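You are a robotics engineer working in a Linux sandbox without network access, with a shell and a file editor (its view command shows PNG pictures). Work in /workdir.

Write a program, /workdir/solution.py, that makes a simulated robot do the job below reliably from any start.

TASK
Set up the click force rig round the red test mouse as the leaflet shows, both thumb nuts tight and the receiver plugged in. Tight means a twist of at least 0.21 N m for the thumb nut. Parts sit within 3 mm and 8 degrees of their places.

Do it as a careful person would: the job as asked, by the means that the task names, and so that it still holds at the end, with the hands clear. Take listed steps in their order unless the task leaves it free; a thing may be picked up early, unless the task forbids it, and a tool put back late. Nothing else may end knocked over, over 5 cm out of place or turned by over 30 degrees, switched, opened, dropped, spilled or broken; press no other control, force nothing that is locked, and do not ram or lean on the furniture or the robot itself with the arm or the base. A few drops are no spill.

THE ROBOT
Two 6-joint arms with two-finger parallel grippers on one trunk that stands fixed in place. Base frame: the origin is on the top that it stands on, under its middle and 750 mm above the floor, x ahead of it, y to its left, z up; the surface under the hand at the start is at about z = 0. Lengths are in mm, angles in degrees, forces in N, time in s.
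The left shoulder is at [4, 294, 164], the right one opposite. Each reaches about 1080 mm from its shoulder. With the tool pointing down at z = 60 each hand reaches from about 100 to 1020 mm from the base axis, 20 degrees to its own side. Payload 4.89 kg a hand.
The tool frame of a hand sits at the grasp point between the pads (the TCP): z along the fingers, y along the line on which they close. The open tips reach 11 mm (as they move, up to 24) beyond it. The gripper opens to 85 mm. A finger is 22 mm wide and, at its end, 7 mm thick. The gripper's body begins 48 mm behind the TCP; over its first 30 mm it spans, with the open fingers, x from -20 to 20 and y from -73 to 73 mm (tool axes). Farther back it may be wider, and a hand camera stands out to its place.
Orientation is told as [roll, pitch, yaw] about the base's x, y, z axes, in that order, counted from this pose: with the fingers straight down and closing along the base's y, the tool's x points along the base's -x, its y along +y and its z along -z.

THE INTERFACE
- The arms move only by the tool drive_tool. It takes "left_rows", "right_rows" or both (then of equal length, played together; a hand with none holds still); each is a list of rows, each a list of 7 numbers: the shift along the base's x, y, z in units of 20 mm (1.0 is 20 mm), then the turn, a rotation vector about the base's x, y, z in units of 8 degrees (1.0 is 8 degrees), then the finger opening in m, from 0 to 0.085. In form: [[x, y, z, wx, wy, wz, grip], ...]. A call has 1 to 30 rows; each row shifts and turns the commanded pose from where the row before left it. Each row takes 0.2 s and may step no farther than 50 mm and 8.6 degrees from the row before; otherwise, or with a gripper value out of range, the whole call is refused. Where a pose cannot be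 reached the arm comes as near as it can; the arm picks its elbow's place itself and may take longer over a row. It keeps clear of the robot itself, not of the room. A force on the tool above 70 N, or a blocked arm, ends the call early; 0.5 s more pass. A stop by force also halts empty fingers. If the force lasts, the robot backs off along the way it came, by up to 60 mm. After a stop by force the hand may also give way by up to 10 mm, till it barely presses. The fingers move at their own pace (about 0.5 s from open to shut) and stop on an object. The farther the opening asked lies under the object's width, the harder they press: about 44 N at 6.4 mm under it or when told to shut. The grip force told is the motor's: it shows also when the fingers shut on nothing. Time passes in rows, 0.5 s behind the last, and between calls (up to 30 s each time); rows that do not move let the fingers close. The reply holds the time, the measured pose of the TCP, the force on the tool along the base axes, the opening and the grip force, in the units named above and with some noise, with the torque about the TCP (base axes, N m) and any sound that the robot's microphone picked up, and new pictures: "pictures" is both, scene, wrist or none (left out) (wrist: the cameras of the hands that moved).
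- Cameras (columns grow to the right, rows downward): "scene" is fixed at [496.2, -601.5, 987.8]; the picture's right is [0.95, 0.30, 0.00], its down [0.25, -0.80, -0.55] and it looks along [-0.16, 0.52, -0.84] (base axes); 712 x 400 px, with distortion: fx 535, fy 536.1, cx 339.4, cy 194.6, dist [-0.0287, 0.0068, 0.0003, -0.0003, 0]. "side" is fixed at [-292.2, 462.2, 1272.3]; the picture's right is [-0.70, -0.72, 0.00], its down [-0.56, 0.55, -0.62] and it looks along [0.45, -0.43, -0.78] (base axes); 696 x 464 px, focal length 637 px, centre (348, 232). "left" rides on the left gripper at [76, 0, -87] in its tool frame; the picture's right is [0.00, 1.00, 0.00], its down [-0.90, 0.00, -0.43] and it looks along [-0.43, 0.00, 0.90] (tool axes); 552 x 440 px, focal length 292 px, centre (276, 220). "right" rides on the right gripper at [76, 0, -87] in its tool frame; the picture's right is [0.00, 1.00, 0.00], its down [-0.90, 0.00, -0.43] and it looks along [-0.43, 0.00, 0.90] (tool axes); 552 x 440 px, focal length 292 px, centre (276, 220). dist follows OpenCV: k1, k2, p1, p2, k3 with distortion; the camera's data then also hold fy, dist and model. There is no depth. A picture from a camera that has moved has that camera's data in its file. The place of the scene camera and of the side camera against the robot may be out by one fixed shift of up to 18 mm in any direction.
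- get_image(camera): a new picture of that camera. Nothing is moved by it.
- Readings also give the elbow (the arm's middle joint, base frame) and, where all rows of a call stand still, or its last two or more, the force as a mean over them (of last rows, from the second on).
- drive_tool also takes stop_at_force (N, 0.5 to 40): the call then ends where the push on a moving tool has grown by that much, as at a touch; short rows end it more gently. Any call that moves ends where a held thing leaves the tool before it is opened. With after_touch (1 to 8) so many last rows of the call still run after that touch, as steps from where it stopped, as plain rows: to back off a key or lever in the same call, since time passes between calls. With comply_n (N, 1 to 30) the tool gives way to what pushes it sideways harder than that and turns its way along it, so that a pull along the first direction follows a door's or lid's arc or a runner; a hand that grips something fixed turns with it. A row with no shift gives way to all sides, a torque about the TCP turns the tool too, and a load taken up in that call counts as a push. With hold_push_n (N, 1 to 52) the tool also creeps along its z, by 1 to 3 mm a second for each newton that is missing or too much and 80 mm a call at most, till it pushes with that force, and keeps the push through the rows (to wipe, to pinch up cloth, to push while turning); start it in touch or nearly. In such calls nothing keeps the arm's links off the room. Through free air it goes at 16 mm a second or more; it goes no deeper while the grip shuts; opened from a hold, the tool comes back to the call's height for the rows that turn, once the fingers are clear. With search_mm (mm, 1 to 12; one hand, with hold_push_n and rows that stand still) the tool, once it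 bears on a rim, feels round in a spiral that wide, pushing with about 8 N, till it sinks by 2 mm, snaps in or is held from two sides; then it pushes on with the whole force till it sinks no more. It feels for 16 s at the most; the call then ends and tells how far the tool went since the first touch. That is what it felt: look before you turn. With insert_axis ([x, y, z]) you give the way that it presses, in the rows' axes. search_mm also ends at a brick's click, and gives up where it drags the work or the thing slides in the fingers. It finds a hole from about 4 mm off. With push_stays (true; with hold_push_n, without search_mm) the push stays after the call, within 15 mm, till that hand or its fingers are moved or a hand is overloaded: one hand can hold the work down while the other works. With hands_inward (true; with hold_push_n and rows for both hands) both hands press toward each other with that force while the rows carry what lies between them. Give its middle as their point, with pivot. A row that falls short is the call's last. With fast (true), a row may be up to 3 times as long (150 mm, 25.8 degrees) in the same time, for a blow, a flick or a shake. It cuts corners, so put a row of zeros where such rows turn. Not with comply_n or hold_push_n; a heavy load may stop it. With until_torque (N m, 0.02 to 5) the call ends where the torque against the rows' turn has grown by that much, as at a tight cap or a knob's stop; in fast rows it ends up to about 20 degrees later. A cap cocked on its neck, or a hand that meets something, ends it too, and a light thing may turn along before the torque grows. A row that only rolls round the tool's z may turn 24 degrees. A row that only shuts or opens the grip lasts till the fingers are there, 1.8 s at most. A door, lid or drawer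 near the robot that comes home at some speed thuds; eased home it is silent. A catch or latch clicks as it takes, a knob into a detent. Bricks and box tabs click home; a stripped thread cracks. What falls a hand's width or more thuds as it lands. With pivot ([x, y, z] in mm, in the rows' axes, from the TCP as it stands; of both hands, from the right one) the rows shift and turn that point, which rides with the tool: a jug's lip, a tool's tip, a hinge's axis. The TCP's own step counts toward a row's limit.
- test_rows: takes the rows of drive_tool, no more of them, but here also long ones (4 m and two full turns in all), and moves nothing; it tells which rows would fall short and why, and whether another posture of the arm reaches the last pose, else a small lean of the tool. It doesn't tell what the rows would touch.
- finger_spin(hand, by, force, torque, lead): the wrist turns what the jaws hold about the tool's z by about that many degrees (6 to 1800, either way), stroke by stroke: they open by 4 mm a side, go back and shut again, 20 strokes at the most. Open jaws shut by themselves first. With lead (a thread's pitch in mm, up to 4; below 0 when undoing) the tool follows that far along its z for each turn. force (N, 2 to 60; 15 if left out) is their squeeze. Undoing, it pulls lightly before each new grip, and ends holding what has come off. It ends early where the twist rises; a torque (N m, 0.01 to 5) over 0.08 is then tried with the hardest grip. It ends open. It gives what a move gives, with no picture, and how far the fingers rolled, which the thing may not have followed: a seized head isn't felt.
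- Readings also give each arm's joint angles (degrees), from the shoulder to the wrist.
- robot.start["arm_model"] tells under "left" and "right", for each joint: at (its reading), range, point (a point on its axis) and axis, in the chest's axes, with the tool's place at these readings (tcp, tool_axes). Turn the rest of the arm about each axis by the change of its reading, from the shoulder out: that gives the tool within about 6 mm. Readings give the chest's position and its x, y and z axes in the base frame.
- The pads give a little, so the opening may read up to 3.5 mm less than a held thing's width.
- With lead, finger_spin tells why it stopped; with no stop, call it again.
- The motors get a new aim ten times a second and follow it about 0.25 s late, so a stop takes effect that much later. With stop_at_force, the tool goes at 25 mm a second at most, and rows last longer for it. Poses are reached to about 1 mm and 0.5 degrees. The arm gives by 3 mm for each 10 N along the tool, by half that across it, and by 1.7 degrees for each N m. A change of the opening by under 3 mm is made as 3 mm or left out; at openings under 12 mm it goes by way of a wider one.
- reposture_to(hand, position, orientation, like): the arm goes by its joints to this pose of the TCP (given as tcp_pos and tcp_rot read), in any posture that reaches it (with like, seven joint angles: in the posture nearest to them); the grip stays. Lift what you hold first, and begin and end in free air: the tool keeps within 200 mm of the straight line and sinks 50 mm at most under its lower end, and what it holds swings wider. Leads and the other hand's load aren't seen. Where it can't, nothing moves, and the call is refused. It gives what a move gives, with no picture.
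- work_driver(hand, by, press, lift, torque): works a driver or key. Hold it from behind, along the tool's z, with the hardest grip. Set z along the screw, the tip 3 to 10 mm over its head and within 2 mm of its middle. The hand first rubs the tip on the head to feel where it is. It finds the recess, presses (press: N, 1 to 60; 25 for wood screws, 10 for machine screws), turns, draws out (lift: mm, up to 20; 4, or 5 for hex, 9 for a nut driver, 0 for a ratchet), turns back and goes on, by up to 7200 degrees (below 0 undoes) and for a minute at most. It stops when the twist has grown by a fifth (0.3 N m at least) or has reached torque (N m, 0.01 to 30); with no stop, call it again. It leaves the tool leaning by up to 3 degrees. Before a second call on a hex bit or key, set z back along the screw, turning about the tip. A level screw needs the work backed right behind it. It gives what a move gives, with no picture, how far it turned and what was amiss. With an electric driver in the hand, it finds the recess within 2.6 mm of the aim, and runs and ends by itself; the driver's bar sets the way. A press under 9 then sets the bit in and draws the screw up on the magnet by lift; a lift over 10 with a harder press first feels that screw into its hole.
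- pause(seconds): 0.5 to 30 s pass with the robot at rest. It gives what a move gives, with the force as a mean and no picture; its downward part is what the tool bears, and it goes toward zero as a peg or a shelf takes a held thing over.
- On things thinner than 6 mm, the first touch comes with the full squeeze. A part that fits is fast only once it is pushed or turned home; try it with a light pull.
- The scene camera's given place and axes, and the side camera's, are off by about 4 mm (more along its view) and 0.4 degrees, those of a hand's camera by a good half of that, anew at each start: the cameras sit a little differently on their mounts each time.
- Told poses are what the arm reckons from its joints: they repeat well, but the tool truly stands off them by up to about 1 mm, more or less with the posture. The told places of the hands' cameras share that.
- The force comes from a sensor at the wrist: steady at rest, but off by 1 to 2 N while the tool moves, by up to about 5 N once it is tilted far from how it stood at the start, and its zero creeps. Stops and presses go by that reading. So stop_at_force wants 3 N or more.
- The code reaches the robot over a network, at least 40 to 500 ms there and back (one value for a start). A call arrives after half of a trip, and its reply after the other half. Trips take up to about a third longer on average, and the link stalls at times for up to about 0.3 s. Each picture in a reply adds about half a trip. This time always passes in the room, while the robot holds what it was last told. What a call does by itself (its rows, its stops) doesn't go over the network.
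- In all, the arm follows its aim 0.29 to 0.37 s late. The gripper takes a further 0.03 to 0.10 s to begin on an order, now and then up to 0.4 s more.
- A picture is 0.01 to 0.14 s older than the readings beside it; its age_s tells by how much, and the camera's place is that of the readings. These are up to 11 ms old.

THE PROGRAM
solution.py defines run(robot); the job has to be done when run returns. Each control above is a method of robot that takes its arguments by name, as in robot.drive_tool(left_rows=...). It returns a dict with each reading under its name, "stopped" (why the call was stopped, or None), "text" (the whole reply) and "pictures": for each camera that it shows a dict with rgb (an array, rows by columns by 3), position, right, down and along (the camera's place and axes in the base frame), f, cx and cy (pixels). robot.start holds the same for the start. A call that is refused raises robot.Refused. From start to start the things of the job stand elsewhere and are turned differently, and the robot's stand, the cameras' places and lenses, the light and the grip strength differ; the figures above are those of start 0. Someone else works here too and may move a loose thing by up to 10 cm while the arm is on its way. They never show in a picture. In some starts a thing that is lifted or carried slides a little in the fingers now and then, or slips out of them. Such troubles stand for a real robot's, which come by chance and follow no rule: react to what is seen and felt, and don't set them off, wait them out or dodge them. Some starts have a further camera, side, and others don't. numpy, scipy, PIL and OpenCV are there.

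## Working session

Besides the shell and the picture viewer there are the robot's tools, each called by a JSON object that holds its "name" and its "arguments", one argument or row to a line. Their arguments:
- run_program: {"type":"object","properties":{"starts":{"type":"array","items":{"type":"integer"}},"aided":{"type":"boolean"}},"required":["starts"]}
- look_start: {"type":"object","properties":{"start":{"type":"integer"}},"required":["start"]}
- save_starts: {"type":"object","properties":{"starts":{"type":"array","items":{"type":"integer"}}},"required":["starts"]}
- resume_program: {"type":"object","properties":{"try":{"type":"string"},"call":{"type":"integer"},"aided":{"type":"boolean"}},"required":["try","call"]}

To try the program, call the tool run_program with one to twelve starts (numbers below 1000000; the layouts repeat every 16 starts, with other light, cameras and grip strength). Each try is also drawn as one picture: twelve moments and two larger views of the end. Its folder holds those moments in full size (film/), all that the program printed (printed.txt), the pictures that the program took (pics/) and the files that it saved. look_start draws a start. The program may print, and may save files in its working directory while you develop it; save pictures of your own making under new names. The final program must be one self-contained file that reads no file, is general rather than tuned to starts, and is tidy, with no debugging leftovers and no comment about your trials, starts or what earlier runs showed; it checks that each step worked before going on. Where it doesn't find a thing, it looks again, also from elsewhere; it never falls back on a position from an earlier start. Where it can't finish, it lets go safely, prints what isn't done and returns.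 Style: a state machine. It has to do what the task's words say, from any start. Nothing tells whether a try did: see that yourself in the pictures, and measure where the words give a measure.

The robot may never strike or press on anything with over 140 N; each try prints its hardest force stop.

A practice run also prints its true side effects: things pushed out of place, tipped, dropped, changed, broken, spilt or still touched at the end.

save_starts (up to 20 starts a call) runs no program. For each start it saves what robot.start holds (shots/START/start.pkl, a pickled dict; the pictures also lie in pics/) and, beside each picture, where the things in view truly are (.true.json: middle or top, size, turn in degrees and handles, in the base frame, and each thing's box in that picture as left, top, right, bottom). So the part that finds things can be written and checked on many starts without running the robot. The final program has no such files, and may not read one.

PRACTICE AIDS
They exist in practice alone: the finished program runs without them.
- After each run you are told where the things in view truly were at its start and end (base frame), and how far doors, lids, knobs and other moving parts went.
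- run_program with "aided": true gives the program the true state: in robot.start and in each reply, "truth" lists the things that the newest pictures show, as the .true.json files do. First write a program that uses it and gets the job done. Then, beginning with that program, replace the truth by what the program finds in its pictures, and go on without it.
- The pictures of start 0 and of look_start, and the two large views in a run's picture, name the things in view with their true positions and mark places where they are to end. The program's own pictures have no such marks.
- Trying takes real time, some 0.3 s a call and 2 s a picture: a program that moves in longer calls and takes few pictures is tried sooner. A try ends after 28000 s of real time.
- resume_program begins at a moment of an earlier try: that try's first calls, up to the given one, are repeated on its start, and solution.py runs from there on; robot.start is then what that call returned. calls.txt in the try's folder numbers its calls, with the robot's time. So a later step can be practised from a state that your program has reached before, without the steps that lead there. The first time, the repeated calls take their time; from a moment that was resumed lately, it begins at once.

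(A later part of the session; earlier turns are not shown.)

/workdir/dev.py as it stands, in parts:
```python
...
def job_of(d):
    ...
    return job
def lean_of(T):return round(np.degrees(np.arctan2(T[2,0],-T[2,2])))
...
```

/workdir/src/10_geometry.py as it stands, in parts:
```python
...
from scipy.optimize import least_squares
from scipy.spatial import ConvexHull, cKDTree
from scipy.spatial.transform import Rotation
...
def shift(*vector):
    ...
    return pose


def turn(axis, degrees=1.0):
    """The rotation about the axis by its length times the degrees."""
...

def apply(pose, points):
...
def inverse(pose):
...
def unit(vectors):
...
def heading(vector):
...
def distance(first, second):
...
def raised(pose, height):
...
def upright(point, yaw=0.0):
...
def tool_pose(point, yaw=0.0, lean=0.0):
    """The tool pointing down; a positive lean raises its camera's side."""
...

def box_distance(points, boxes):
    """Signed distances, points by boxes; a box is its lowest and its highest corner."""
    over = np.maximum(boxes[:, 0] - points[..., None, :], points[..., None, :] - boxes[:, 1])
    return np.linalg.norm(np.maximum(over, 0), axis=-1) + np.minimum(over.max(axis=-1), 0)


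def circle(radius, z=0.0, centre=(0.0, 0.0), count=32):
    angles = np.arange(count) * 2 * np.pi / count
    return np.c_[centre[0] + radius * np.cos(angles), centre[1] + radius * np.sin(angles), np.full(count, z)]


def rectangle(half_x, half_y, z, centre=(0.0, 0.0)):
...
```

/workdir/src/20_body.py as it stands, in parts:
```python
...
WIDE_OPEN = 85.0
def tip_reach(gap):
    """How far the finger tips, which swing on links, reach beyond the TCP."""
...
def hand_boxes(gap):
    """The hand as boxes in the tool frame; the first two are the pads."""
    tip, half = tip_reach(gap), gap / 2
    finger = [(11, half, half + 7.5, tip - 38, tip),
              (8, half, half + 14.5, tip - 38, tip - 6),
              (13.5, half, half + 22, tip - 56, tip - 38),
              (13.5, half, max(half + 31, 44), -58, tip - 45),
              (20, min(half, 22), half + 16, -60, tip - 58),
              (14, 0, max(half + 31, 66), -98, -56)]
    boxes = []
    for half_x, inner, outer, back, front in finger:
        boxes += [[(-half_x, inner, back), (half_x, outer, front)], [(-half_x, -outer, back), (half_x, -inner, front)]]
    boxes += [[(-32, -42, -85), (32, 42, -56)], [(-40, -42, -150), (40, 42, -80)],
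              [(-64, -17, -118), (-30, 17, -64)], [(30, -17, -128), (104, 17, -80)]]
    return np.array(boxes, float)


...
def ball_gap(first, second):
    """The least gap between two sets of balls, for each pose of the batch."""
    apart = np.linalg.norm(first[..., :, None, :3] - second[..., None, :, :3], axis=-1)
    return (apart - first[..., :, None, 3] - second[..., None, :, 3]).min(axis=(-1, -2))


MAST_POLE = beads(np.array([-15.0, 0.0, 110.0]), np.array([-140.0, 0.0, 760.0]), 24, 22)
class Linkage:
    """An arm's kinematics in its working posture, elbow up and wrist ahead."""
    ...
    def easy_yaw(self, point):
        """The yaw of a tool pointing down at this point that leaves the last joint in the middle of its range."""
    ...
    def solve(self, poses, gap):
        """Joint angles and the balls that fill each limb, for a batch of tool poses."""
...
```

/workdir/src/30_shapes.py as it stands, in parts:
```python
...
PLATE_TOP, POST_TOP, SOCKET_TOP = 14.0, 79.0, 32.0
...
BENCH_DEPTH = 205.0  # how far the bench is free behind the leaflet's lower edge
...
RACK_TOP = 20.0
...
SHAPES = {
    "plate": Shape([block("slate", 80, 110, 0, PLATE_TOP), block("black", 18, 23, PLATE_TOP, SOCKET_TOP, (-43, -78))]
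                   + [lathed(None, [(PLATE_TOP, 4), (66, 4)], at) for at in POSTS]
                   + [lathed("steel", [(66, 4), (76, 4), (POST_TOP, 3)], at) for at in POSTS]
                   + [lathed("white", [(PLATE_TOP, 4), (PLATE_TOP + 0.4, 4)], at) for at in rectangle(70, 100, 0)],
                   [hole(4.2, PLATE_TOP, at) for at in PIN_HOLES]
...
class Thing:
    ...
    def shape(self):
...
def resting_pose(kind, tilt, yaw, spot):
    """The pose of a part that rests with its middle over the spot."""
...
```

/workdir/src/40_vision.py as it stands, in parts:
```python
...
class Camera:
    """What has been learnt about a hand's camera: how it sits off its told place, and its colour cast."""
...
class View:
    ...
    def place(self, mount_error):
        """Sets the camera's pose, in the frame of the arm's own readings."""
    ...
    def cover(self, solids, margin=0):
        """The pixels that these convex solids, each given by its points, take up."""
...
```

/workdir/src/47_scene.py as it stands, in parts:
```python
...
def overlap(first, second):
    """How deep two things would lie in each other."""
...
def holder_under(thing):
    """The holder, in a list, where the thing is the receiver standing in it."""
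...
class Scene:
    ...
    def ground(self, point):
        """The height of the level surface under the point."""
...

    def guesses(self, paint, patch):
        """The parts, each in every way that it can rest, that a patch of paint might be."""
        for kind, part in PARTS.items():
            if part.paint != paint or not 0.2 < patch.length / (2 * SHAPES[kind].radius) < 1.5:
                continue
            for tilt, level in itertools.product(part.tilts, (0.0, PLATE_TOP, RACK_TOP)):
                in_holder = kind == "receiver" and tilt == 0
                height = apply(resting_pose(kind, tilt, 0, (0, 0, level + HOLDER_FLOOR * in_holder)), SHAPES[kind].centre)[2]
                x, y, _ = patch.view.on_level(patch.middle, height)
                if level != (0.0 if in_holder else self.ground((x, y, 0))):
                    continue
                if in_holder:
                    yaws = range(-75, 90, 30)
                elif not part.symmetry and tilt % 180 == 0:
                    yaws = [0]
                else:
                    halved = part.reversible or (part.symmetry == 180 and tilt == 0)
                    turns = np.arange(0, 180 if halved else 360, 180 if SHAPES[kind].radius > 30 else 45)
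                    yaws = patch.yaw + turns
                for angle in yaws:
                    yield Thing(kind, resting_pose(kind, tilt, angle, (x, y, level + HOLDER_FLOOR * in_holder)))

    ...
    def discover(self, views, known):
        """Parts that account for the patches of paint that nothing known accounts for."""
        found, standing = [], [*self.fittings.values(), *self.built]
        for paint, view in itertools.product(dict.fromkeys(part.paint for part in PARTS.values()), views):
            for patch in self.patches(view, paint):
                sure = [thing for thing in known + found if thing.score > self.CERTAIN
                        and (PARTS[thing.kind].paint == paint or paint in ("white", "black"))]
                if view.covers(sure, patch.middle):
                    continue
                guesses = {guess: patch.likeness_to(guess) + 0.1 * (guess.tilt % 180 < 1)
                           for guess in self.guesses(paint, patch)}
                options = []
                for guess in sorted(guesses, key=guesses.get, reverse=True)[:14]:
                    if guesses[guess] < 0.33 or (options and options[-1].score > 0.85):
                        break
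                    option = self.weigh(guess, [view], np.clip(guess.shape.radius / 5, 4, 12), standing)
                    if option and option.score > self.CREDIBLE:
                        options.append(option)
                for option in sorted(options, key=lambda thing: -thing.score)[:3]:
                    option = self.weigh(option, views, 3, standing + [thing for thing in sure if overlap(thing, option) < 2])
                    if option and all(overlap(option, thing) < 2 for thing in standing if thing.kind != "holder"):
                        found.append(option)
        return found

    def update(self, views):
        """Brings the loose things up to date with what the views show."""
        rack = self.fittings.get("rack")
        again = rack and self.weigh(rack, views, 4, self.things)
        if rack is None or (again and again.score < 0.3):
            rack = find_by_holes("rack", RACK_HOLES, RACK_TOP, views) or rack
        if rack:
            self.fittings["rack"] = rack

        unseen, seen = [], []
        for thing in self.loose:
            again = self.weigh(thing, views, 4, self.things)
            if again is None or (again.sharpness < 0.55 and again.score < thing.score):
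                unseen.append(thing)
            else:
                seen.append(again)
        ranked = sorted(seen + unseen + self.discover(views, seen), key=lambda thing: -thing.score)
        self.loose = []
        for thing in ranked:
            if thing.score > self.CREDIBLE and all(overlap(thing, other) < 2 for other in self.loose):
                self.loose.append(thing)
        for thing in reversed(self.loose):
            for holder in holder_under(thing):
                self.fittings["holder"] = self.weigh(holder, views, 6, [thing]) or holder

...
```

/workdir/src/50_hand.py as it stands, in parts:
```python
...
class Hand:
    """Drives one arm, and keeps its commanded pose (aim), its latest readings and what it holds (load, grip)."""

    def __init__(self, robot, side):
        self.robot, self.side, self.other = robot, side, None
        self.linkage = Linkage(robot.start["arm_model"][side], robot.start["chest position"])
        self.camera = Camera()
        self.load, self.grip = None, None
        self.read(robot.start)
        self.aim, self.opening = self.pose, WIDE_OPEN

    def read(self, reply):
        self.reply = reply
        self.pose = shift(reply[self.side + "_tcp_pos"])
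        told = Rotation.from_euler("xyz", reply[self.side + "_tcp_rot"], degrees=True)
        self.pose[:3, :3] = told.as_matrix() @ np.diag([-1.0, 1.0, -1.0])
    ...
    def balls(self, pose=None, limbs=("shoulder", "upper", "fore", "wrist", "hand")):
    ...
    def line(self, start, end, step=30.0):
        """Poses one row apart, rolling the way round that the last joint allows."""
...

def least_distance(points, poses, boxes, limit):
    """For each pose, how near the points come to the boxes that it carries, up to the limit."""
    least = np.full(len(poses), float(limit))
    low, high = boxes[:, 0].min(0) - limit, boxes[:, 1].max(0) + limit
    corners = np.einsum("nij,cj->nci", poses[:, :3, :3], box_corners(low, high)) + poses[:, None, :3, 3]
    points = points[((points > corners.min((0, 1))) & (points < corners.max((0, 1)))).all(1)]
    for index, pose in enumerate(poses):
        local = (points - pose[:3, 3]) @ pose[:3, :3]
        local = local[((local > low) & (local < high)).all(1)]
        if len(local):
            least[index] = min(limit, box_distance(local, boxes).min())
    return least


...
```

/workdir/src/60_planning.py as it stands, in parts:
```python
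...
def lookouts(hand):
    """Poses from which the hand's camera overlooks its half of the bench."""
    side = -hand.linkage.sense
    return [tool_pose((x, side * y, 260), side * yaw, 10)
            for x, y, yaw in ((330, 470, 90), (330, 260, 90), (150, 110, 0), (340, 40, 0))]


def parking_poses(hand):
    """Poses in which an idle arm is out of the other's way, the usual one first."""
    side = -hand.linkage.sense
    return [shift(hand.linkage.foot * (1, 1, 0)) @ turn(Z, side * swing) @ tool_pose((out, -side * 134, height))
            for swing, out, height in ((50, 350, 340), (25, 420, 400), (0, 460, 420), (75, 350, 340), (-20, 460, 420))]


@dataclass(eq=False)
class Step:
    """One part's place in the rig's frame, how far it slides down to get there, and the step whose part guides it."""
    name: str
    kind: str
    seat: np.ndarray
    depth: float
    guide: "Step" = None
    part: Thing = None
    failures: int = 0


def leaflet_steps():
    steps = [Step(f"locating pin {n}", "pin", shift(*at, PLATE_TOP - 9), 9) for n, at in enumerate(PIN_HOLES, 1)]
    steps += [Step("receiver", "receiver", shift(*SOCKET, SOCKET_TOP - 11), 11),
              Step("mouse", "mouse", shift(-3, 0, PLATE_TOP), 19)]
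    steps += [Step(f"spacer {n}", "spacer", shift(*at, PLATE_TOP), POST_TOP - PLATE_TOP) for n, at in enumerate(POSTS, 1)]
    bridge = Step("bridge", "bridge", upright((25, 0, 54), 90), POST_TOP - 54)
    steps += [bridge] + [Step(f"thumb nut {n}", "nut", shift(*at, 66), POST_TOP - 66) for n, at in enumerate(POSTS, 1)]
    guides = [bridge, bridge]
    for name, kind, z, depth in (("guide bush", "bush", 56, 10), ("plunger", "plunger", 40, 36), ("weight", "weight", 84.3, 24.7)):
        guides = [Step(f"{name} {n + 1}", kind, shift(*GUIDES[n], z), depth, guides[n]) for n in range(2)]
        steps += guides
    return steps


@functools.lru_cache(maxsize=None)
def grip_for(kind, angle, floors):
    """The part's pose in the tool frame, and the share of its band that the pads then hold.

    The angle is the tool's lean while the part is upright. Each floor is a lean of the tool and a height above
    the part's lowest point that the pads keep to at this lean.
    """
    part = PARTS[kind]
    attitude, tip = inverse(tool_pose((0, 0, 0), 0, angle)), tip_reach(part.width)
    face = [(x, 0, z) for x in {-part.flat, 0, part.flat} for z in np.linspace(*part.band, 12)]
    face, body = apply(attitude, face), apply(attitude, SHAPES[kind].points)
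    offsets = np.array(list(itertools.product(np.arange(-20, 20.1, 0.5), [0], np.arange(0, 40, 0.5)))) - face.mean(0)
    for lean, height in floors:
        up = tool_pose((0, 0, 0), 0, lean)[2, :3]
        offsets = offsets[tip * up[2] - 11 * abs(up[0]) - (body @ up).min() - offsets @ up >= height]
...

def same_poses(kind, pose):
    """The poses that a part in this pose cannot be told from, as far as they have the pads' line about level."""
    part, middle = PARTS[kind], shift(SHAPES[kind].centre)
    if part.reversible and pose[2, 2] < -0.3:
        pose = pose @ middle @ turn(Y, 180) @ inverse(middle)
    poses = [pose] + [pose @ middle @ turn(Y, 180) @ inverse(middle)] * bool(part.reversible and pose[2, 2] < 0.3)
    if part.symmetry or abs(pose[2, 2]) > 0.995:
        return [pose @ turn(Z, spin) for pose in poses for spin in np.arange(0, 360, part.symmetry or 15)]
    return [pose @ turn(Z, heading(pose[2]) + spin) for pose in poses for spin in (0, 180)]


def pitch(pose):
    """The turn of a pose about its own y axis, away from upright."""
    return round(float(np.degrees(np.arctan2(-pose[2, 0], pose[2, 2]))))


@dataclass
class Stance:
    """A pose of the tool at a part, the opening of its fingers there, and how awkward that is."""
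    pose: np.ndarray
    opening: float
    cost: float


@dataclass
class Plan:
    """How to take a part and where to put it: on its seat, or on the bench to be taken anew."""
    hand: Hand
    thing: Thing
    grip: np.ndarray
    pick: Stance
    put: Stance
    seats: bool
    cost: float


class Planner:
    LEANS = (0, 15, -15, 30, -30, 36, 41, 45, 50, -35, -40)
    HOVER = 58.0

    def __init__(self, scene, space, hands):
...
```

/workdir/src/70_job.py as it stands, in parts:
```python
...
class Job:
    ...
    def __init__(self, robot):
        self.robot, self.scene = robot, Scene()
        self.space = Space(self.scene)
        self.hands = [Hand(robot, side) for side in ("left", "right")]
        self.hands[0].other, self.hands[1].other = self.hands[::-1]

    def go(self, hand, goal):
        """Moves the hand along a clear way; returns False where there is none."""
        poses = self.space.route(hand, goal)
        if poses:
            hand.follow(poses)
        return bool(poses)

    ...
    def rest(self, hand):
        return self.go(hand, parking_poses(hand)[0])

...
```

View /workdir/v/a.png

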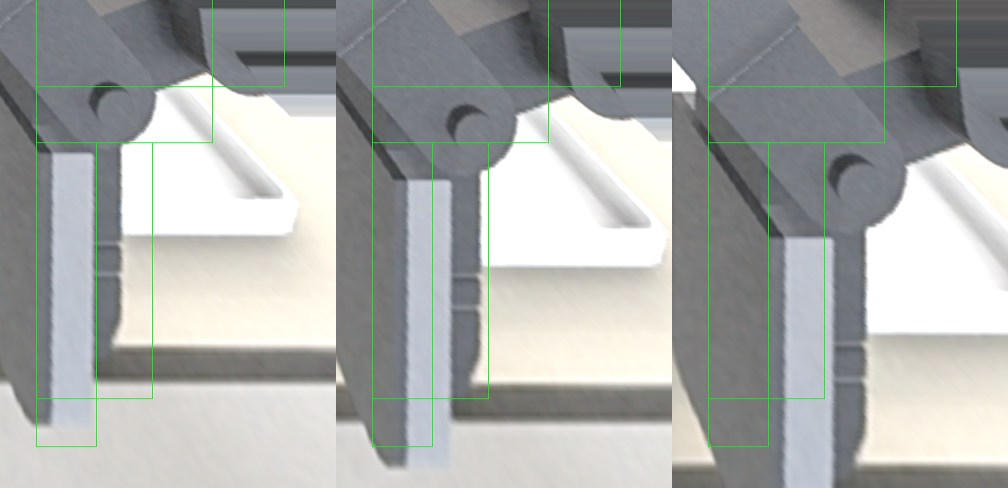

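```bash
cd /workdir && python - <<'E'
s=open('src/20_body.py').read()
s=s.replace("(8, half, half + 14.5, tip - 38, tip - 6)","(8, half, half + 14, tip - 38, tip - 8)")
s=s.replace('''    apart = np.linalg.norm(first[..., :, None, :3] - second[..., None, :, :3], axis=-1)
''','''    a, b = first[..., :3], np.swapaxes(second[..., :3], -1, -2)
    apart = np.sqrt(np.abs((a * a).sum(-1, keepdims=True) + (b * b).sum(-2, keepdims=True) - 2 * a @ b))
''')
open('src/20_body.py','w').write(s)

s=open('src/10_geometry.py').read()
a=s.index('def box_distance');b=s.index('def circle')
s=s[:a]+s[b:]
open('src/10_geometry.py','w').write(s)

s=open('src/30_shapes.py').read()
a=s.index('@dataclass\nclass Part');b=s.index('@dataclass(eq=False)\nclass Thing')
s=s[:a]+'''@dataclass(eq=False)
class Hold:
    """A place where the pads can take a part, in the part's frame."""
    width: float
    band: tuple  # the stretch of the part's axis that should lie between the pads
    flat: float = 0.0  # half the length of the faces that the pads meet; 0 where the part is round
    closing: tuple = (0, 1, 0)
    floors: tuple = ()  # each a direction, and how far along it from the part's end the pads have to stay
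    penalty: float = 0.0

    @property
    def face(self):
        return np.array([(x, 0, z) for x in sorted({-self.flat, 0, self.flat}) for z in np.linspace(*self.band, 12)])


@dataclass
class Part:
    """What there is to know about a kind of part, apart from its shape."""
    count: int
    paint: str
    tilts: tuple  # at which it can rest on a level surface
    holds: list  # the first is the one to seat it with
    sunk: float  # the height on it that the pads have to stay above when it is seated
    symmetry: float = 0.0  # the turn about its axis that leaves it the same; 0 for any
    reversible: bool = False  # the same upside down


def by_the_ends(length):
    return Hold(length, (length / 2,) * 2, flat=1.5, closing=(0, 0, 1), penalty=3.0)


PARTS = {
    "mouse": Part(1, "red", (0,), [Hold(56, (10, 20), flat=10)], 4, symmetry=360),
    "bridge": Part(1, "blue", (0,), [Hold(32, (2, 12), flat=10)], 1, symmetry=180, reversible=True),
    "receiver": Part(1, "red", (0, 90), [Hold(15.5, (17, 33), flat=3.5), by_the_ends(33.5)], 12, symmetry=180),
    "nut": Part(2, "orange", (0, 90), [Hold(29.5, (4, 15))], 2, reversible=True),
    "weight": Part(2, "brass", (0, 90), [Hold(22, (4, 18)), by_the_ends(18)], 0, reversible=True),
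    "spacer": Part(2, "black", (0, 90), [Hold(20, (23, 40)), by_the_ends(40)], 0, reversible=True),
    "pin": Part(4, "white", (0, 90), [Hold(12, (11, 23)), by_the_ends(28.5)], 10),
    "bush": Part(2, "white", (0, 180, 90, 70), [Hold(19, (10, 20)), by_the_ends(20)], 10),
    "plunger": Part(2, "white", (80.7,), [Hold(6, (46, 66), floors=((Z, 46.0),)),
                                          Hold(6, (18, 38), floors=((-Z, 30.5),), penalty=1.0), by_the_ends(69)], 44.3),
}


'''+s[b:]
open('src/30_shapes.py','w').write(s)

s=open('src/47_scene.py').read()
s=s.replace('''            if thing.score > self.CREDIBLE and all(overlap(thing, other) < 2 for other in self.loose):
''','''            surplus = sum(other.kind == thing.kind for other in self.loose + self.built) >= PARTS[thing.kind].count
            if thing.score > (self.CERTAIN if surplus else self.CREDIBLE) \\
                    and all(overlap(thing, other) < 2 for other in self.loose):
''')
s=s.replace('''                    if option and all(overlap(option, thing) < 2 for thing in standing if thing.kind != "holder"):
''','''                    if option and self.is_possible(option):
''')
s=s.replace('''    def guesses(self''','''    def is_possible(self, thing):
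        """Whether a part can rest like this: not on a brink, and not inside something else."""
        if holder_under(thing):
            return True
        return (len({self.ground(spot) for spot in thing.centre + circle(4, count=4)}) == 1
                and all(overlap(thing, other) < 2 for other in [*self.fittings.values(), *self.built]))

    def guesses(self''')
open('src/47_scene.py','w').write(s)

s=open('src/50_hand.py').read()
a=s.index('def least_distance')
s=s[:a]+'''def extents(poses, boxes):
    """Lowest and highest corners, poses by boxes, of the upright boxes round the boxes that each pose carries."""
    middles = np.einsum("nij,bj->nbi", poses[:, :3, :3], boxes.mean(axis=1)) + poses[:, None, :3, 3]
    halves = np.einsum("nij,bj->nbi", np.abs(poses[:, :3, :3]), (boxes[:, 1] - boxes[:, 0]) / 2)
    return middles - halves, middles + halves


def lowest(poses, boxes):
    return extents(poses, boxes)[0][..., 2].min(axis=1)


def least_distance(points, poses, boxes, limit):
    """For each pose, how near the points come to the boxes that it carries, up to the limit."""
    def between(points, lows, highs):
        low, high = lows.reshape(-1, 3).min(axis=0) - limit, highs.reshape(-1, 3).max(axis=0) + limit
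        for axis in (2, 1, 0):
            points = points[(points[:, axis] > low[axis]) & (points[:, axis] < high[axis])]
        return points

    least = np.full(len(poses), float(limit))
    for first in range(0, len(poses), 6):
        batch = slice(first, first + 6)
        lows, highs = extents(poses[batch], boxes)
        around = between(points, lows, highs)
        for index, (low, high) in enumerate(boxes if len(around) else ()):
            near = between(around, lows[:, index], highs[:, index])
            if len(near):
                local = (near - poses[batch, None, :3, 3]) @ poses[batch, :3, :3]
                over = np.maximum(np.abs(local - (low + high) / 2) - (high - low) / 2, 0)
                least[batch] = np.minimum(least[batch], np.sqrt(np.einsum("npi,npi->np", over, over).min(axis=1)))
    return least


class Space:
    """Tells how much room an arm has among the things as they are now, and finds ways through them."""
    BERTH, CRUISE = 14.0, 52.0

    def __init__(self, scene, leave_out=None):
        self.leaflet = scene.fittings.get("leaflet")
        self.skin = np.vstack([apply(thing.pose, thing.shape.skin) for thing in scene.things if thing is not leave_out])
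        self.tall = cKDTree(self.skin[self.skin[:, 2] > 45][::5])

    def arm_room(self, hand, poses, gap, others):
        """For each pose, the room to spare: to the arm's limits, itself and tall things, then to each other arm pose."""
        joints, limbs = hand.linkage.solve(poses, gap)
        low, high = hand.linkage.limits.T
        body, arm, tip, whole = (np.concatenate([limbs[name] for name in names], axis=1) for names in (
            ("shoulder", "upper"), ("fore", "wrist"), ("wrist", "hand"), ("upper", "fore", "wrist", "hand")))
        room = [4 * np.minimum(joints - low - 6, high - joints - 6).min(axis=1), 4 * (joints[:, 2] - 22),
                4 * (68 - np.abs(joints[:, 4] - 90)), ball_gap(tip, body) - 43, ball_gap(limbs["hand"], limbs["fore"]) - 10,
                ball_gap(whole, MAST_POLE) - 22, (arm[..., 2] - arm[..., 3]).min(axis=1) - 60,
                (self.tall.query(arm[..., :3], distance_upper_bound=90)[0] - arm[..., 3]).min(axis=1) - 12]
        if self.leaflet:
            room.append(BENCH_DEPTH - (apply(inverse(self.leaflet.pose), tip[..., :3])[..., 0] + tip[..., 3]).max(axis=1))
        return np.array([np.min(room, axis=0)] + [ball_gap(whole, balls) - 40 for balls in others])

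    def finger_room(self, poses, width, opening):
        """For each pose, how near the hand comes to other things while it comes down and shuts."""
        boxes = hand_boxes(opening)
        skin = self.skin[self.skin[:, 2] > lowest(poses, hand_boxes(width)).min() - 1.2]
        room = [least_distance(skin, poses, hand_boxes(width)[:4], 10.0), lowest(poses, boxes[4:]) - 4,
                least_distance(self.skin, poses, boxes[-4:], 14.0) - 4]
        return np.min(room + [least_distance(skin, raised(poses, lift), boxes, 10.0) for lift in (0, 28, 56)], axis=0)

    def travel_room(self, hand, poses):
        """The room to spare for moving at speed: well off all things, and higher than any loose part stands."""
        poses = np.array(poses)
        room = list(self.arm_room(hand, poses, hand.gap, [hand.other.balls()]))
        moving = [(poses, hand_boxes(hand.gap))] + ([(poses @ hand.grip, hand.load.shape.boxes)] if hand.load else [])
        for carriers, boxes in moving:
            room += [least_distance(self.skin, carriers, boxes, self.BERTH) - self.BERTH, lowest(carriers, boxes) - self.CRUISE]
        return np.array(room)

    def waypoints(self, hand, start, goal):
        """Poses that a way might lead through: over its ends, and scattered between them."""
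        random, floor = np.random.default_rng(0), max(start[2, 3], goal[2, 3])
        poses = [raised(pose, floor + lift - pose[2, 3]) for pose in (start, goal) for lift in (1, 25, 50, 85, 130, 200)]
        for spread in np.geomspace(25, 200, 70):
            share = random.choice([0, 1, random.random()])
            point = start[:3, 3] * (1 - share) + goal[:3, 3] * share + random.normal(0, spread, 3)
            point = np.clip(point, (120, -620, min(start[2, 3], goal[2, 3])), (620, 620, 420))
            like = start if random.random() > share else goal
            poses.append(shift(point - like[:3, 3]) @ like if random.random() < 0.7
                         else tool_pose(point, hand.linkage.easy_yaw(point) + random.uniform(-120, 120)))
        return np.array(poses)

    def route(self, hand, goal):
        """The rows of a low and short way to the goal that nowhere has less room than its ends, or None."""
        ends = self.travel_room(hand, [hand.aim, goal])
        if ends[:2, 1].min() < -6 or ends[2, 1] < 0.5 - self.BERTH:
            return None
        needed = np.minimum(ends.min(axis=1, keepdims=True), 0) - 0.4
        direct = hand.line(hand.aim, goal)
        if (self.travel_room(hand, direct) >= needed).all():
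            return direct
        nodes = self.waypoints(hand, hand.aim, goal)
        nodes = np.array([hand.aim, goal, *nodes[(self.travel_room(hand, nodes) >= needed).all(axis=0)]])
        points, rolls = nodes[:, :3, 3], hand.linkage.solve(nodes, hand.gap)[0][:, 5]
        costs = np.linalg.norm((points[:, None] - points) * (1, 1, 2), axis=2) + 0.5 * np.abs(rolls[:, None] - rolls) + 15
        legs = {}
        while len(legs) < 250:
            before, way = dijkstra(costs, indices=0, return_predecessors=True)[1], [1]
            while way[0] > 0:
                way.insert(0, before[way[0]])
            if way[0] < 0:
                break
            for leg in zip(way, way[1:]):
                if leg not in legs:
                    legs[leg] = hand.line(*nodes[list(leg)])
                    blocked = (self.travel_room(hand, legs[leg]) < needed).any(axis=0)
                    if blocked.any():
                        costs += 40 * (costs > 0) * passes_near(points, legs[leg][blocked.argmax()][:3, 3], 25)
                        costs[leg] = 0
                        break
            else:
                return [pose for leg in zip(way, way[1:]) for pose in legs[leg]]
        return None


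def passes_near(points, spot, radius):
    """For each pair of points, whether the line between them passes within the radius of the spot."""
    lines, offsets = points - points[:, None], (spot - points)[:, None]
    share = np.clip((lines * offsets).sum(axis=2) / ((lines ** 2).sum(axis=2) + 1e-9), 0, 1)
    return np.linalg.norm(offsets - share[..., None] * lines, axis=2) < radius


'''
s=s.replace('''        self.aim, self.opening = self.pose, WIDE_OPEN
''','''        self.aim, self.opening = self.pose, WIDE_OPEN
        self.parks = [shift(self.linkage.foot * (1, 1, 0)) @ turn(Z, self.outward * swing)
                      @ tool_pose((out, -self.outward * Linkage.SIDESTEP, height)) for swing, out, height in self.PARKS]
        self.parked_balls = [self.balls(park) for park in self.parks]
        self.unreachable = []
''').replace('''(load, grip)."""
''','''(load, grip)."""
    PARKS = ((50, 350, 340), (25, 420, 400), (0, 460, 420), (75, 350, 340), (-20, 460, 420))  # swing, reach, height
''').replace('''        self.camera = Camera()
''','''        self.outward, self.camera = -self.linkage.sense, Camera()
''')
open('src/50_hand.py','w').write(s)
s=open('src/10_geometry.py').read().replace("from scipy.spatial import ConvexHull","from scipy.sparse.csgraph import dijkstra\nfrom scipy.spatial import ConvexHull");open('src/10_geometry.py','w').write(s)

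s=open('src/60_planning.py').read()
a=s.index('def parking_poses');b=s.index('@dataclass(eq=False)\nclass Step');s=s[:a]+s[b:]
s=s.replace("side = -hand.linkage.sense","side = hand.outward")
a=s.index('@functools.lru_cache')
s=s[:a]+'''def same_poses(kind, pose):
    """The poses that a part in this pose cannot be told from, as far as they have its y axis about level."""
    part, middle = PARTS[kind], shift(SHAPES[kind].centre)
    poses = [pose]
    if part.reversible:
        poses = [option for option in (pose, pose @ middle @ turn(Y, 180) @ inverse(middle)) if option[2, 2] > -0.3]
    if part.symmetry or abs(pose[2, 2]) > 0.999:
        return [option @ turn(Z, spin) for option in poses for spin in np.arange(0, 360, part.symmetry or 15)]
    return [option @ turn(Z, heading(option[2]) + spin) for option in poses for spin in (0, 180)]


def by_attitude(kind, poses, costs):
    """The poses and all that look the same, with their costs, in groups that have the same side of the part up."""
    groups = {}
    for pose, cost in zip(poses, costs):
        for option in same_poses(kind, pose):
            groups.setdefault(tuple(option[2, :3].round(2)), []).append((option, cost))
    return [tuple(np.array(column) for column in zip(*group)) for group in groups.values()]


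def attitude_in_hand(hold, up, lean):
    """How a part is turned in the tool frame if it is taken with this lean while this side of it is up."""
    across = unit(np.cross(up, hold.closing))
    attitude = np.eye(4)
    attitude[:3, :3] = across, hold.closing, np.cross(across, hold.closing)
    return turn(Y, -lean) @ attitude


def grip_for(kind, hold, attitude, floors):
    """The part's pose in the tool frame that keeps the pads above the floors, and how much of the hold they then cover."""
    tip, face = tip_reach(hold.width), apply(attitude, hold.face)
    corners = rectangle(11, hold.width / 2 + 7, tip)
    offsets = np.mgrid[-16:16.1:0.5, 0:1, 5:35:0.5].reshape(3, -1).T - face.mean(axis=0)
    for up, height in floors + hold.floors:
        in_hand = apply(attitude, up)
        offsets = offsets[(corners @ in_hand).min() - offsets @ in_hand - (SHAPES[kind].points @ up).min() >= height]
    if not len(offsets):
        return None, 0.0
    x, _, z = np.moveaxis(face + offsets[:, None], -1, 0)
    held = np.clip(np.minimum(11 - np.abs(x), tip - z), 0, 1).mean(axis=1)
    best = (held - 0.002 * np.abs(x.mean(axis=1)) + 0.001 * z.mean(axis=1)).argmax()
    return shift(offsets[best]) @ attitude, held[best]


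@dataclass
class Stance:
    """A pose of the tool at a part, the opening of its fingers there, and how awkward that is."""
    pose: np.ndarray
    opening: float
    cost: float


@dataclass
class Plan:
    """How to take a part and where to put it: on its seat, or on the bench to be taken anew."""
    hand: Hand
    thing: Thing
    hold: Hold
    grip: np.ndarray
    pick: Stance
    put: Stance
    seats: bool
    cost: float


class Planner:
    """Chooses the hand, the grip and the tool's poses for one loose part."""
    LEANS = (0, 15, -15, 30, -30, 36, -35, 41, -40, 45, 50)
    HOVER, CLEARANCE = 58.0, 1.6

    def __init__(self, scene, hands, thing):
        self.scene, self.hands, self.thing = scene, hands, thing
        self.part, self.space = PARTS[thing.kind], Space(scene, leave_out=thing)

    def arm_costs(self, hand, poses, width):
        room = np.minimum(*(self.space.arm_room(hand, raised(poses, lift), width, hand.other.parked_balls)
                            for lift in (0, self.HOVER)))
        room = np.minimum(room[0], room[1:].max(axis=0))
        for pose in hand.unreachable:
            room[np.abs((poses - pose) / (0.3, 0.3, 0.3, 25)).max(axis=(1, 2)) < 1] = -1
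        roll = hand.linkage.solve(poses, width)[0][:, 5]
        return np.where(room > 0, 2 * np.exp(-np.abs(room) / 12), np.inf) + (roll / 200) ** 2

    def stances(self, poses, width, margins, hands, extra=0.0):
        """For each hand, a stance for each of these poses; the fingers open by the first margin that has room."""
        arm_costs = {hand: self.arm_costs(hand, poses, width) + extra for hand in hands}
        costs, openings = np.full(len(poses), np.inf), np.zeros(len(poses))
        for margin in margins:
            tight, opening = 0.5 * (margins[0] - margin), min(width + 2 * margin, WIDE_OPEN)
            open_to_question = np.isfinite(np.min(list(arm_costs.values()), axis=0)) & (costs > tight + 0.5)
            if open_to_question.any():
                room = self.space.finger_room(poses[open_to_question], width, opening)
                trial = np.full(len(poses), np.inf)
                trial[open_to_question] = np.where(room > 0.7, 12 / (1 + np.abs(room)) - 12 / 11, np.inf) + tight
                openings[trial < costs], costs = opening, np.minimum(costs, trial)
        return {hand: [Stance(*values) for values in zip(poses, openings, costs + arm_costs[hand])] for hand in hands}

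    def best_stances(self, *arguments):
        best = {hand: min(stances, key=lambda stance: stance.cost) for hand, stances in self.stances(*arguments).items()}
        return {hand: stance for hand, stance in best.items() if np.isfinite(stance.cost)}

    def plan_for(self, goals, costs, clearance, seats):
        """The best way to bring the part into one of the goal poses with one grip, or None."""
        kind, options, best = self.thing.kind, [], None
        for hold, (starts, _), ends, lean in itertools.product(
                self.part.holds[:1] if seats else self.part.holds, by_attitude(kind, [self.thing.pose], [0.0]),
                by_attitude(kind, goals, costs), self.LEANS):
            if max(abs(poses[0, 2, :3] @ hold.closing) for poses in (starts, ends[0])) < 0.4:
                attitude = attitude_in_hand(hold, starts[0, 2, :3], lean)
                put_lean = heading(apply(attitude, ends[0][0, 2, :3])[::-2] * (-1, 1))
                if abs(put_lean) < 1 if seats and kind in ("nut", "receiver") else -46 < put_lean < 56:
                    cost = 0.07 * max(abs(lean), abs(put_lean)) + 0.03 * max(-lean, 0) + hold.penalty
                    options.append((cost, hold, attitude, starts, ends))
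        for cost, hold, attitude, starts, (ends, end_costs) in sorted(options, key=lambda option: option[0]):
            lower = None
            for height in (self.CLEARANCE, 8, PLATE_TOP + 2, RACK_TOP + 2):
                grip, held = grip_for(kind, hold, attitude, ((starts[0, 2, :3], height), (ends[0, 2, :3], clearance)))
                if held < 0.22 or (best and best.cost < cost + 5 * (1 - held) + 1):
                    break
                if np.array_equal(grip, lower):
                    continue
                lower = grip
                picks = self.best_stances(starts @ inverse(grip), hold.width, (7, 4.5, 2.5), self.hands)
                puts = picks and self.best_stances(raised(ends @ inverse(grip), max(1 - clearance, 0)), hold.width,
                                                   (5, 3.5), list(picks), end_costs)
                for hand, put in puts.items():
                    total = cost + 5 * (1 - held) + picks[hand].cost + put.cost + distance(hand.aim, put.pose) / 1500
                    if best is None or total < best.cost:
                        best = Plan(hand, self.thing, hold, grip, picks[hand], put, seats, total)
        return best

    def free_spots(self):
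        """A few places on the bench, far from all things and from each other, with a cost for each."""
        plate, feet = self.scene.fittings["plate"], [hand.linkage.foot + circle(150) for hand in self.hands]
        spots = apply(plate.pose, np.mgrid[-220:180:20, -380:400:20, 0:1].reshape(3, -1).T)
        spots = spots[spots[:, 0] > 110]
        room = cKDTree(np.vstack([self.space.skin, *feet])[:, :2]).query(spots[:, :2])[0] - self.thing.shape.radius
        merit = np.minimum(room, 70) - 0.08 * np.linalg.norm(spots - plate.centre, axis=1)
        chosen = []
        for index in np.argsort(-merit):
            if room[index] > 12 and len(chosen) < 8 and all(np.linalg.norm(spots[index] - spot) > 70 for spot, _ in chosen):
                chosen.append((spots[index], (merit.max() - merit[index]) / 25))
        return chosen

    def set_down_plan(self, tilt):
        """The best way to set the part down at this tilt where it is easy to take again, if lying from its top end."""
        places = list(itertools.product(self.free_spots(), range(0, 360, 30) if tilt or self.part.symmetry else [0]))
        again = np.array([upright(spot, yaw) @ (tool_pose((25, 0, 28), 0, 45) if tilt else tool_pose((0, 0, 28)))
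                          for (spot, _), yaw in places])
        costs = np.min([[stance.cost for stance in stances]
                        for stances in self.stances(again, 20.0, (7,), self.hands).values()], axis=0)
        costs += [cost for (_, cost), _ in places]
        goals = np.array([resting_pose(self.thing.kind, tilt, yaw, spot) for (spot, _), yaw in places])
        clearance = -3.0 if self.thing.tilt > 135 > tilt else self.CLEARANCE
        return self.plan_for(goals[np.isfinite(costs)], costs[np.isfinite(costs)] - costs.min(), clearance, False)

    def plan(self, seat):
        """Straight to the seat if that can be done, else to the bench: nearer to upright, or just to a freer place."""
        plan = self.plan_for([seat], [0.0], self.part.sunk + self.CLEARANCE, True)
        resting = min(self.part.tilts, key=lambda tilt: abs(tilt - self.thing.tilt))
        for tilt in dict.fromkeys([90 if resting == 180 else self.part.tilts[0], resting]):
            plan = plan or self.set_down_plan(tilt)
        return plan


'''
open('src/60_planning.py','w').write(s)
s=open('src/70_job.py').read().replace("        self.space = Space(self.scene)\n","").replace("self.space.route","Space(self.scene).route").replace("parking_poses(hand)[0]","hand.parks[0]");open('src/70_job.py','w').write(s)
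E
cat > m3.py <<'E'
exec(open('dev.py').read())
for d in sys.argv[1:]:
    job=job_of(d);sc=job.scene;sc.loose=[t for t in sc.loose if t.score>.55 or t.tilt<1];t0=time.time();out=[]
    def go(h,T):
        r=Space(sc).route(h,T)
        if r:h.aim=h.pose=T
        return bool(r)
    def reach(h,T,low):
        room=Space(sc).arm_room(h,np.array([T,low]),h.gap,h.other.parked_balls)[1:].min(1)
        for i in np.argsort(-np.minimum(room,30),kind='stable'):
            if room[i]<0:break
            if (go(h.other,h.other.parks[i]) or go(h,h.parks[0]) and go(h.other,h.other.parks[i])) and go(h,T):
                if i:out.append(f'p{i}')
                return
        out.append(f'NOROUTE({h.side} {h.aim[:3,3].round()}->{T[:3,3].round()} {Space(sc).travel_room(h,[T]).ravel().round()} {room})');h.aim=h.pose=T
    for st in leaflet_steps():
        seat=sc.fittings['plate'].pose@st.seat
        for k in range(4):
            c=sorted([t for t in sc.loose if t.kind==st.kind],key=lambda t:-t.score)
            if not c:out.append('MISSING '+st.kind);break
            p=Planner(sc,job.hands,c[0]).plan(seat)
            if not p:out.append(f'NOPLAN {st.kind} {c[0].centre}');sc.loose.remove(c[0]);break
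            h=p.hand;out.append(f"{st.kind[:3]}{'' if p.seats else '~%d'%PARTS[st.kind].holds.index(p.hold)}:{h.side[0]}{lean_of(p.pick.pose)}/{p.cost:.0f}")
            hp,hq=raised(p.pick.pose,58),raised(p.put.pose,max(st.depth+18,56-st.seat[2,3]) if p.seats else 58)
            h.gap=h.opening=p.pick.opening;reach(h,hp,p.pick.pose);sc.loose.remove(p.thing);h.load,h.grip,h.gap=p.thing,p.grip,p.hold.width
            reach(h,hq,p.put.pose);h.load=None;p.thing.pose=p.put.pose@p.grip
            if p.seats:sc.built.append(p.thing);break
            sc.loose.append(p.thing)
    print(d,round(time.time()-t0),' '.join(out))
E
export OMP_NUM_THREADS=1; python m3.py runs/008_start{0,2,3,4} & python m3.py runs/008_start{5,6,7,8}; wait
```

```text
runs/008_start0 8 pin:l0/1 pin:l0/1 pin:l0/1 pin:l0/1 p4 rec:l0/1 p2 p2 mou:l0/0 spa:l15/2 spa:l0/1 bri:r0/2 nut:r0/0 nut:l0/2 p4 bus:l0/2 bus:l0/1 plu~1:l0/2 p1 plu:l41/5 plu:r41/5 wei:l0/1 p2 wei:l0/0 p4
runs/008_start2 8 pin:l0/1 pin:l0/1 pin:l0/1 pin:r0/1 p3 rec:r0/0 mou:r0/0 spa:r0/1 spa:r0/1 bri:r0/1 nut:r0/1 nut~0:r36/3 nut:r0/1 bus:r0/1 bus:r0/2 p4 plu~0:l0/1 plu:r41/5 plu:r41/6 wei:r0/0 wei:r15/1
runs/008_start3 4 pin:l0/1 pin:l0/1 pin:l0/1 pin:l15/3 rec:l0/0 p2 p2 mou:r0/5 spa:r0/1 spa:r0/1 p4 bri:r0/1 nut:r0/0 nut:l0/2 p4 bus:l-15/4 bus:r0/2 p2 plu:l36/6 p3 plu:r-30/7 wei:r0/0 wei:l0/1 p4
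runs/008_start4 4 pin:l0/1 pin:l0/1 pin:l0/1 pin:l0/1 rec:l0/0 p2 mou:r0/1 spa:r0/1 spa:l30/4 bri:l0/1 nut:l0/0 p1 nut:l0/0 p3 bus:l0/1 bus:l0/1 plu:l41/5 plu:l41/6 wei:l0/0 p1 wei:r0/1
runs/008_start5 6 pin:l0/1 pin:l0/1 pin:l0/1 pin:l0/1 rec:l0/1 p4 mou:l0/0 spa:l15/2 spa:l0/1 bri:l0/1 nut:l0/0 nut:l0/0 p1 bus:l0/1 bus:l0/1 plu:l41/5 plu~1:l0/2 p2 plu:r41/5 wei:l0/1 p2 wei:l-15/2 p4
runs/008_start6 12 pin:l0/1 pin:l0/1 pin:r30/4 p3 MISSING pin rec:r0/1 mou:r0/2 p2 spa:r0/1 p1 spa:l36/4 bri:l0/1 p1 nut~0:l-35/5 p3 p1 nut:l0/1 nut~0:l-15/3 p4 nut:l0/0 bus:l0/2 bus:l0/1 plu~0:l0/1 p1 plu:r41/5 plu:l41/6 p1 wei:l41/4 p3 p3 wei:l0/0
runs/008_start7 6 pin:l0/1 pin:l0/1 pin:r0/1 p3 pin:r0/1 rec:r0/0 mou:r15/4 p4 spa:r0/1 spa:r0/1 bri:r0/1 nut:l0/1 p2 nut~0:r36/3 nut:r0/1 bus:r0/1 bus:r0/3 plu:r41/5 plu:r41/10 wei:r0/0 wei:l0/1 p4
runs/008_start8 12 pin:l0/1 pin:l0/1 pin:r-15/4 p4 pin:r0/1 p4 rec:r0/0 mou:r15/4 spa:r0/1 p2 spa:l0/1 bri:l0/1 nut~0:r30/3 nut:r0/1 nut:r0/0 p3 bus:r0/1 p4 bus:r30/4 p2 NOPLAN plunger [451.73 124.58   7.86] plu~1:r0/1 p3 plu:r41/5 wei:r15/2 wei:r0/0
```

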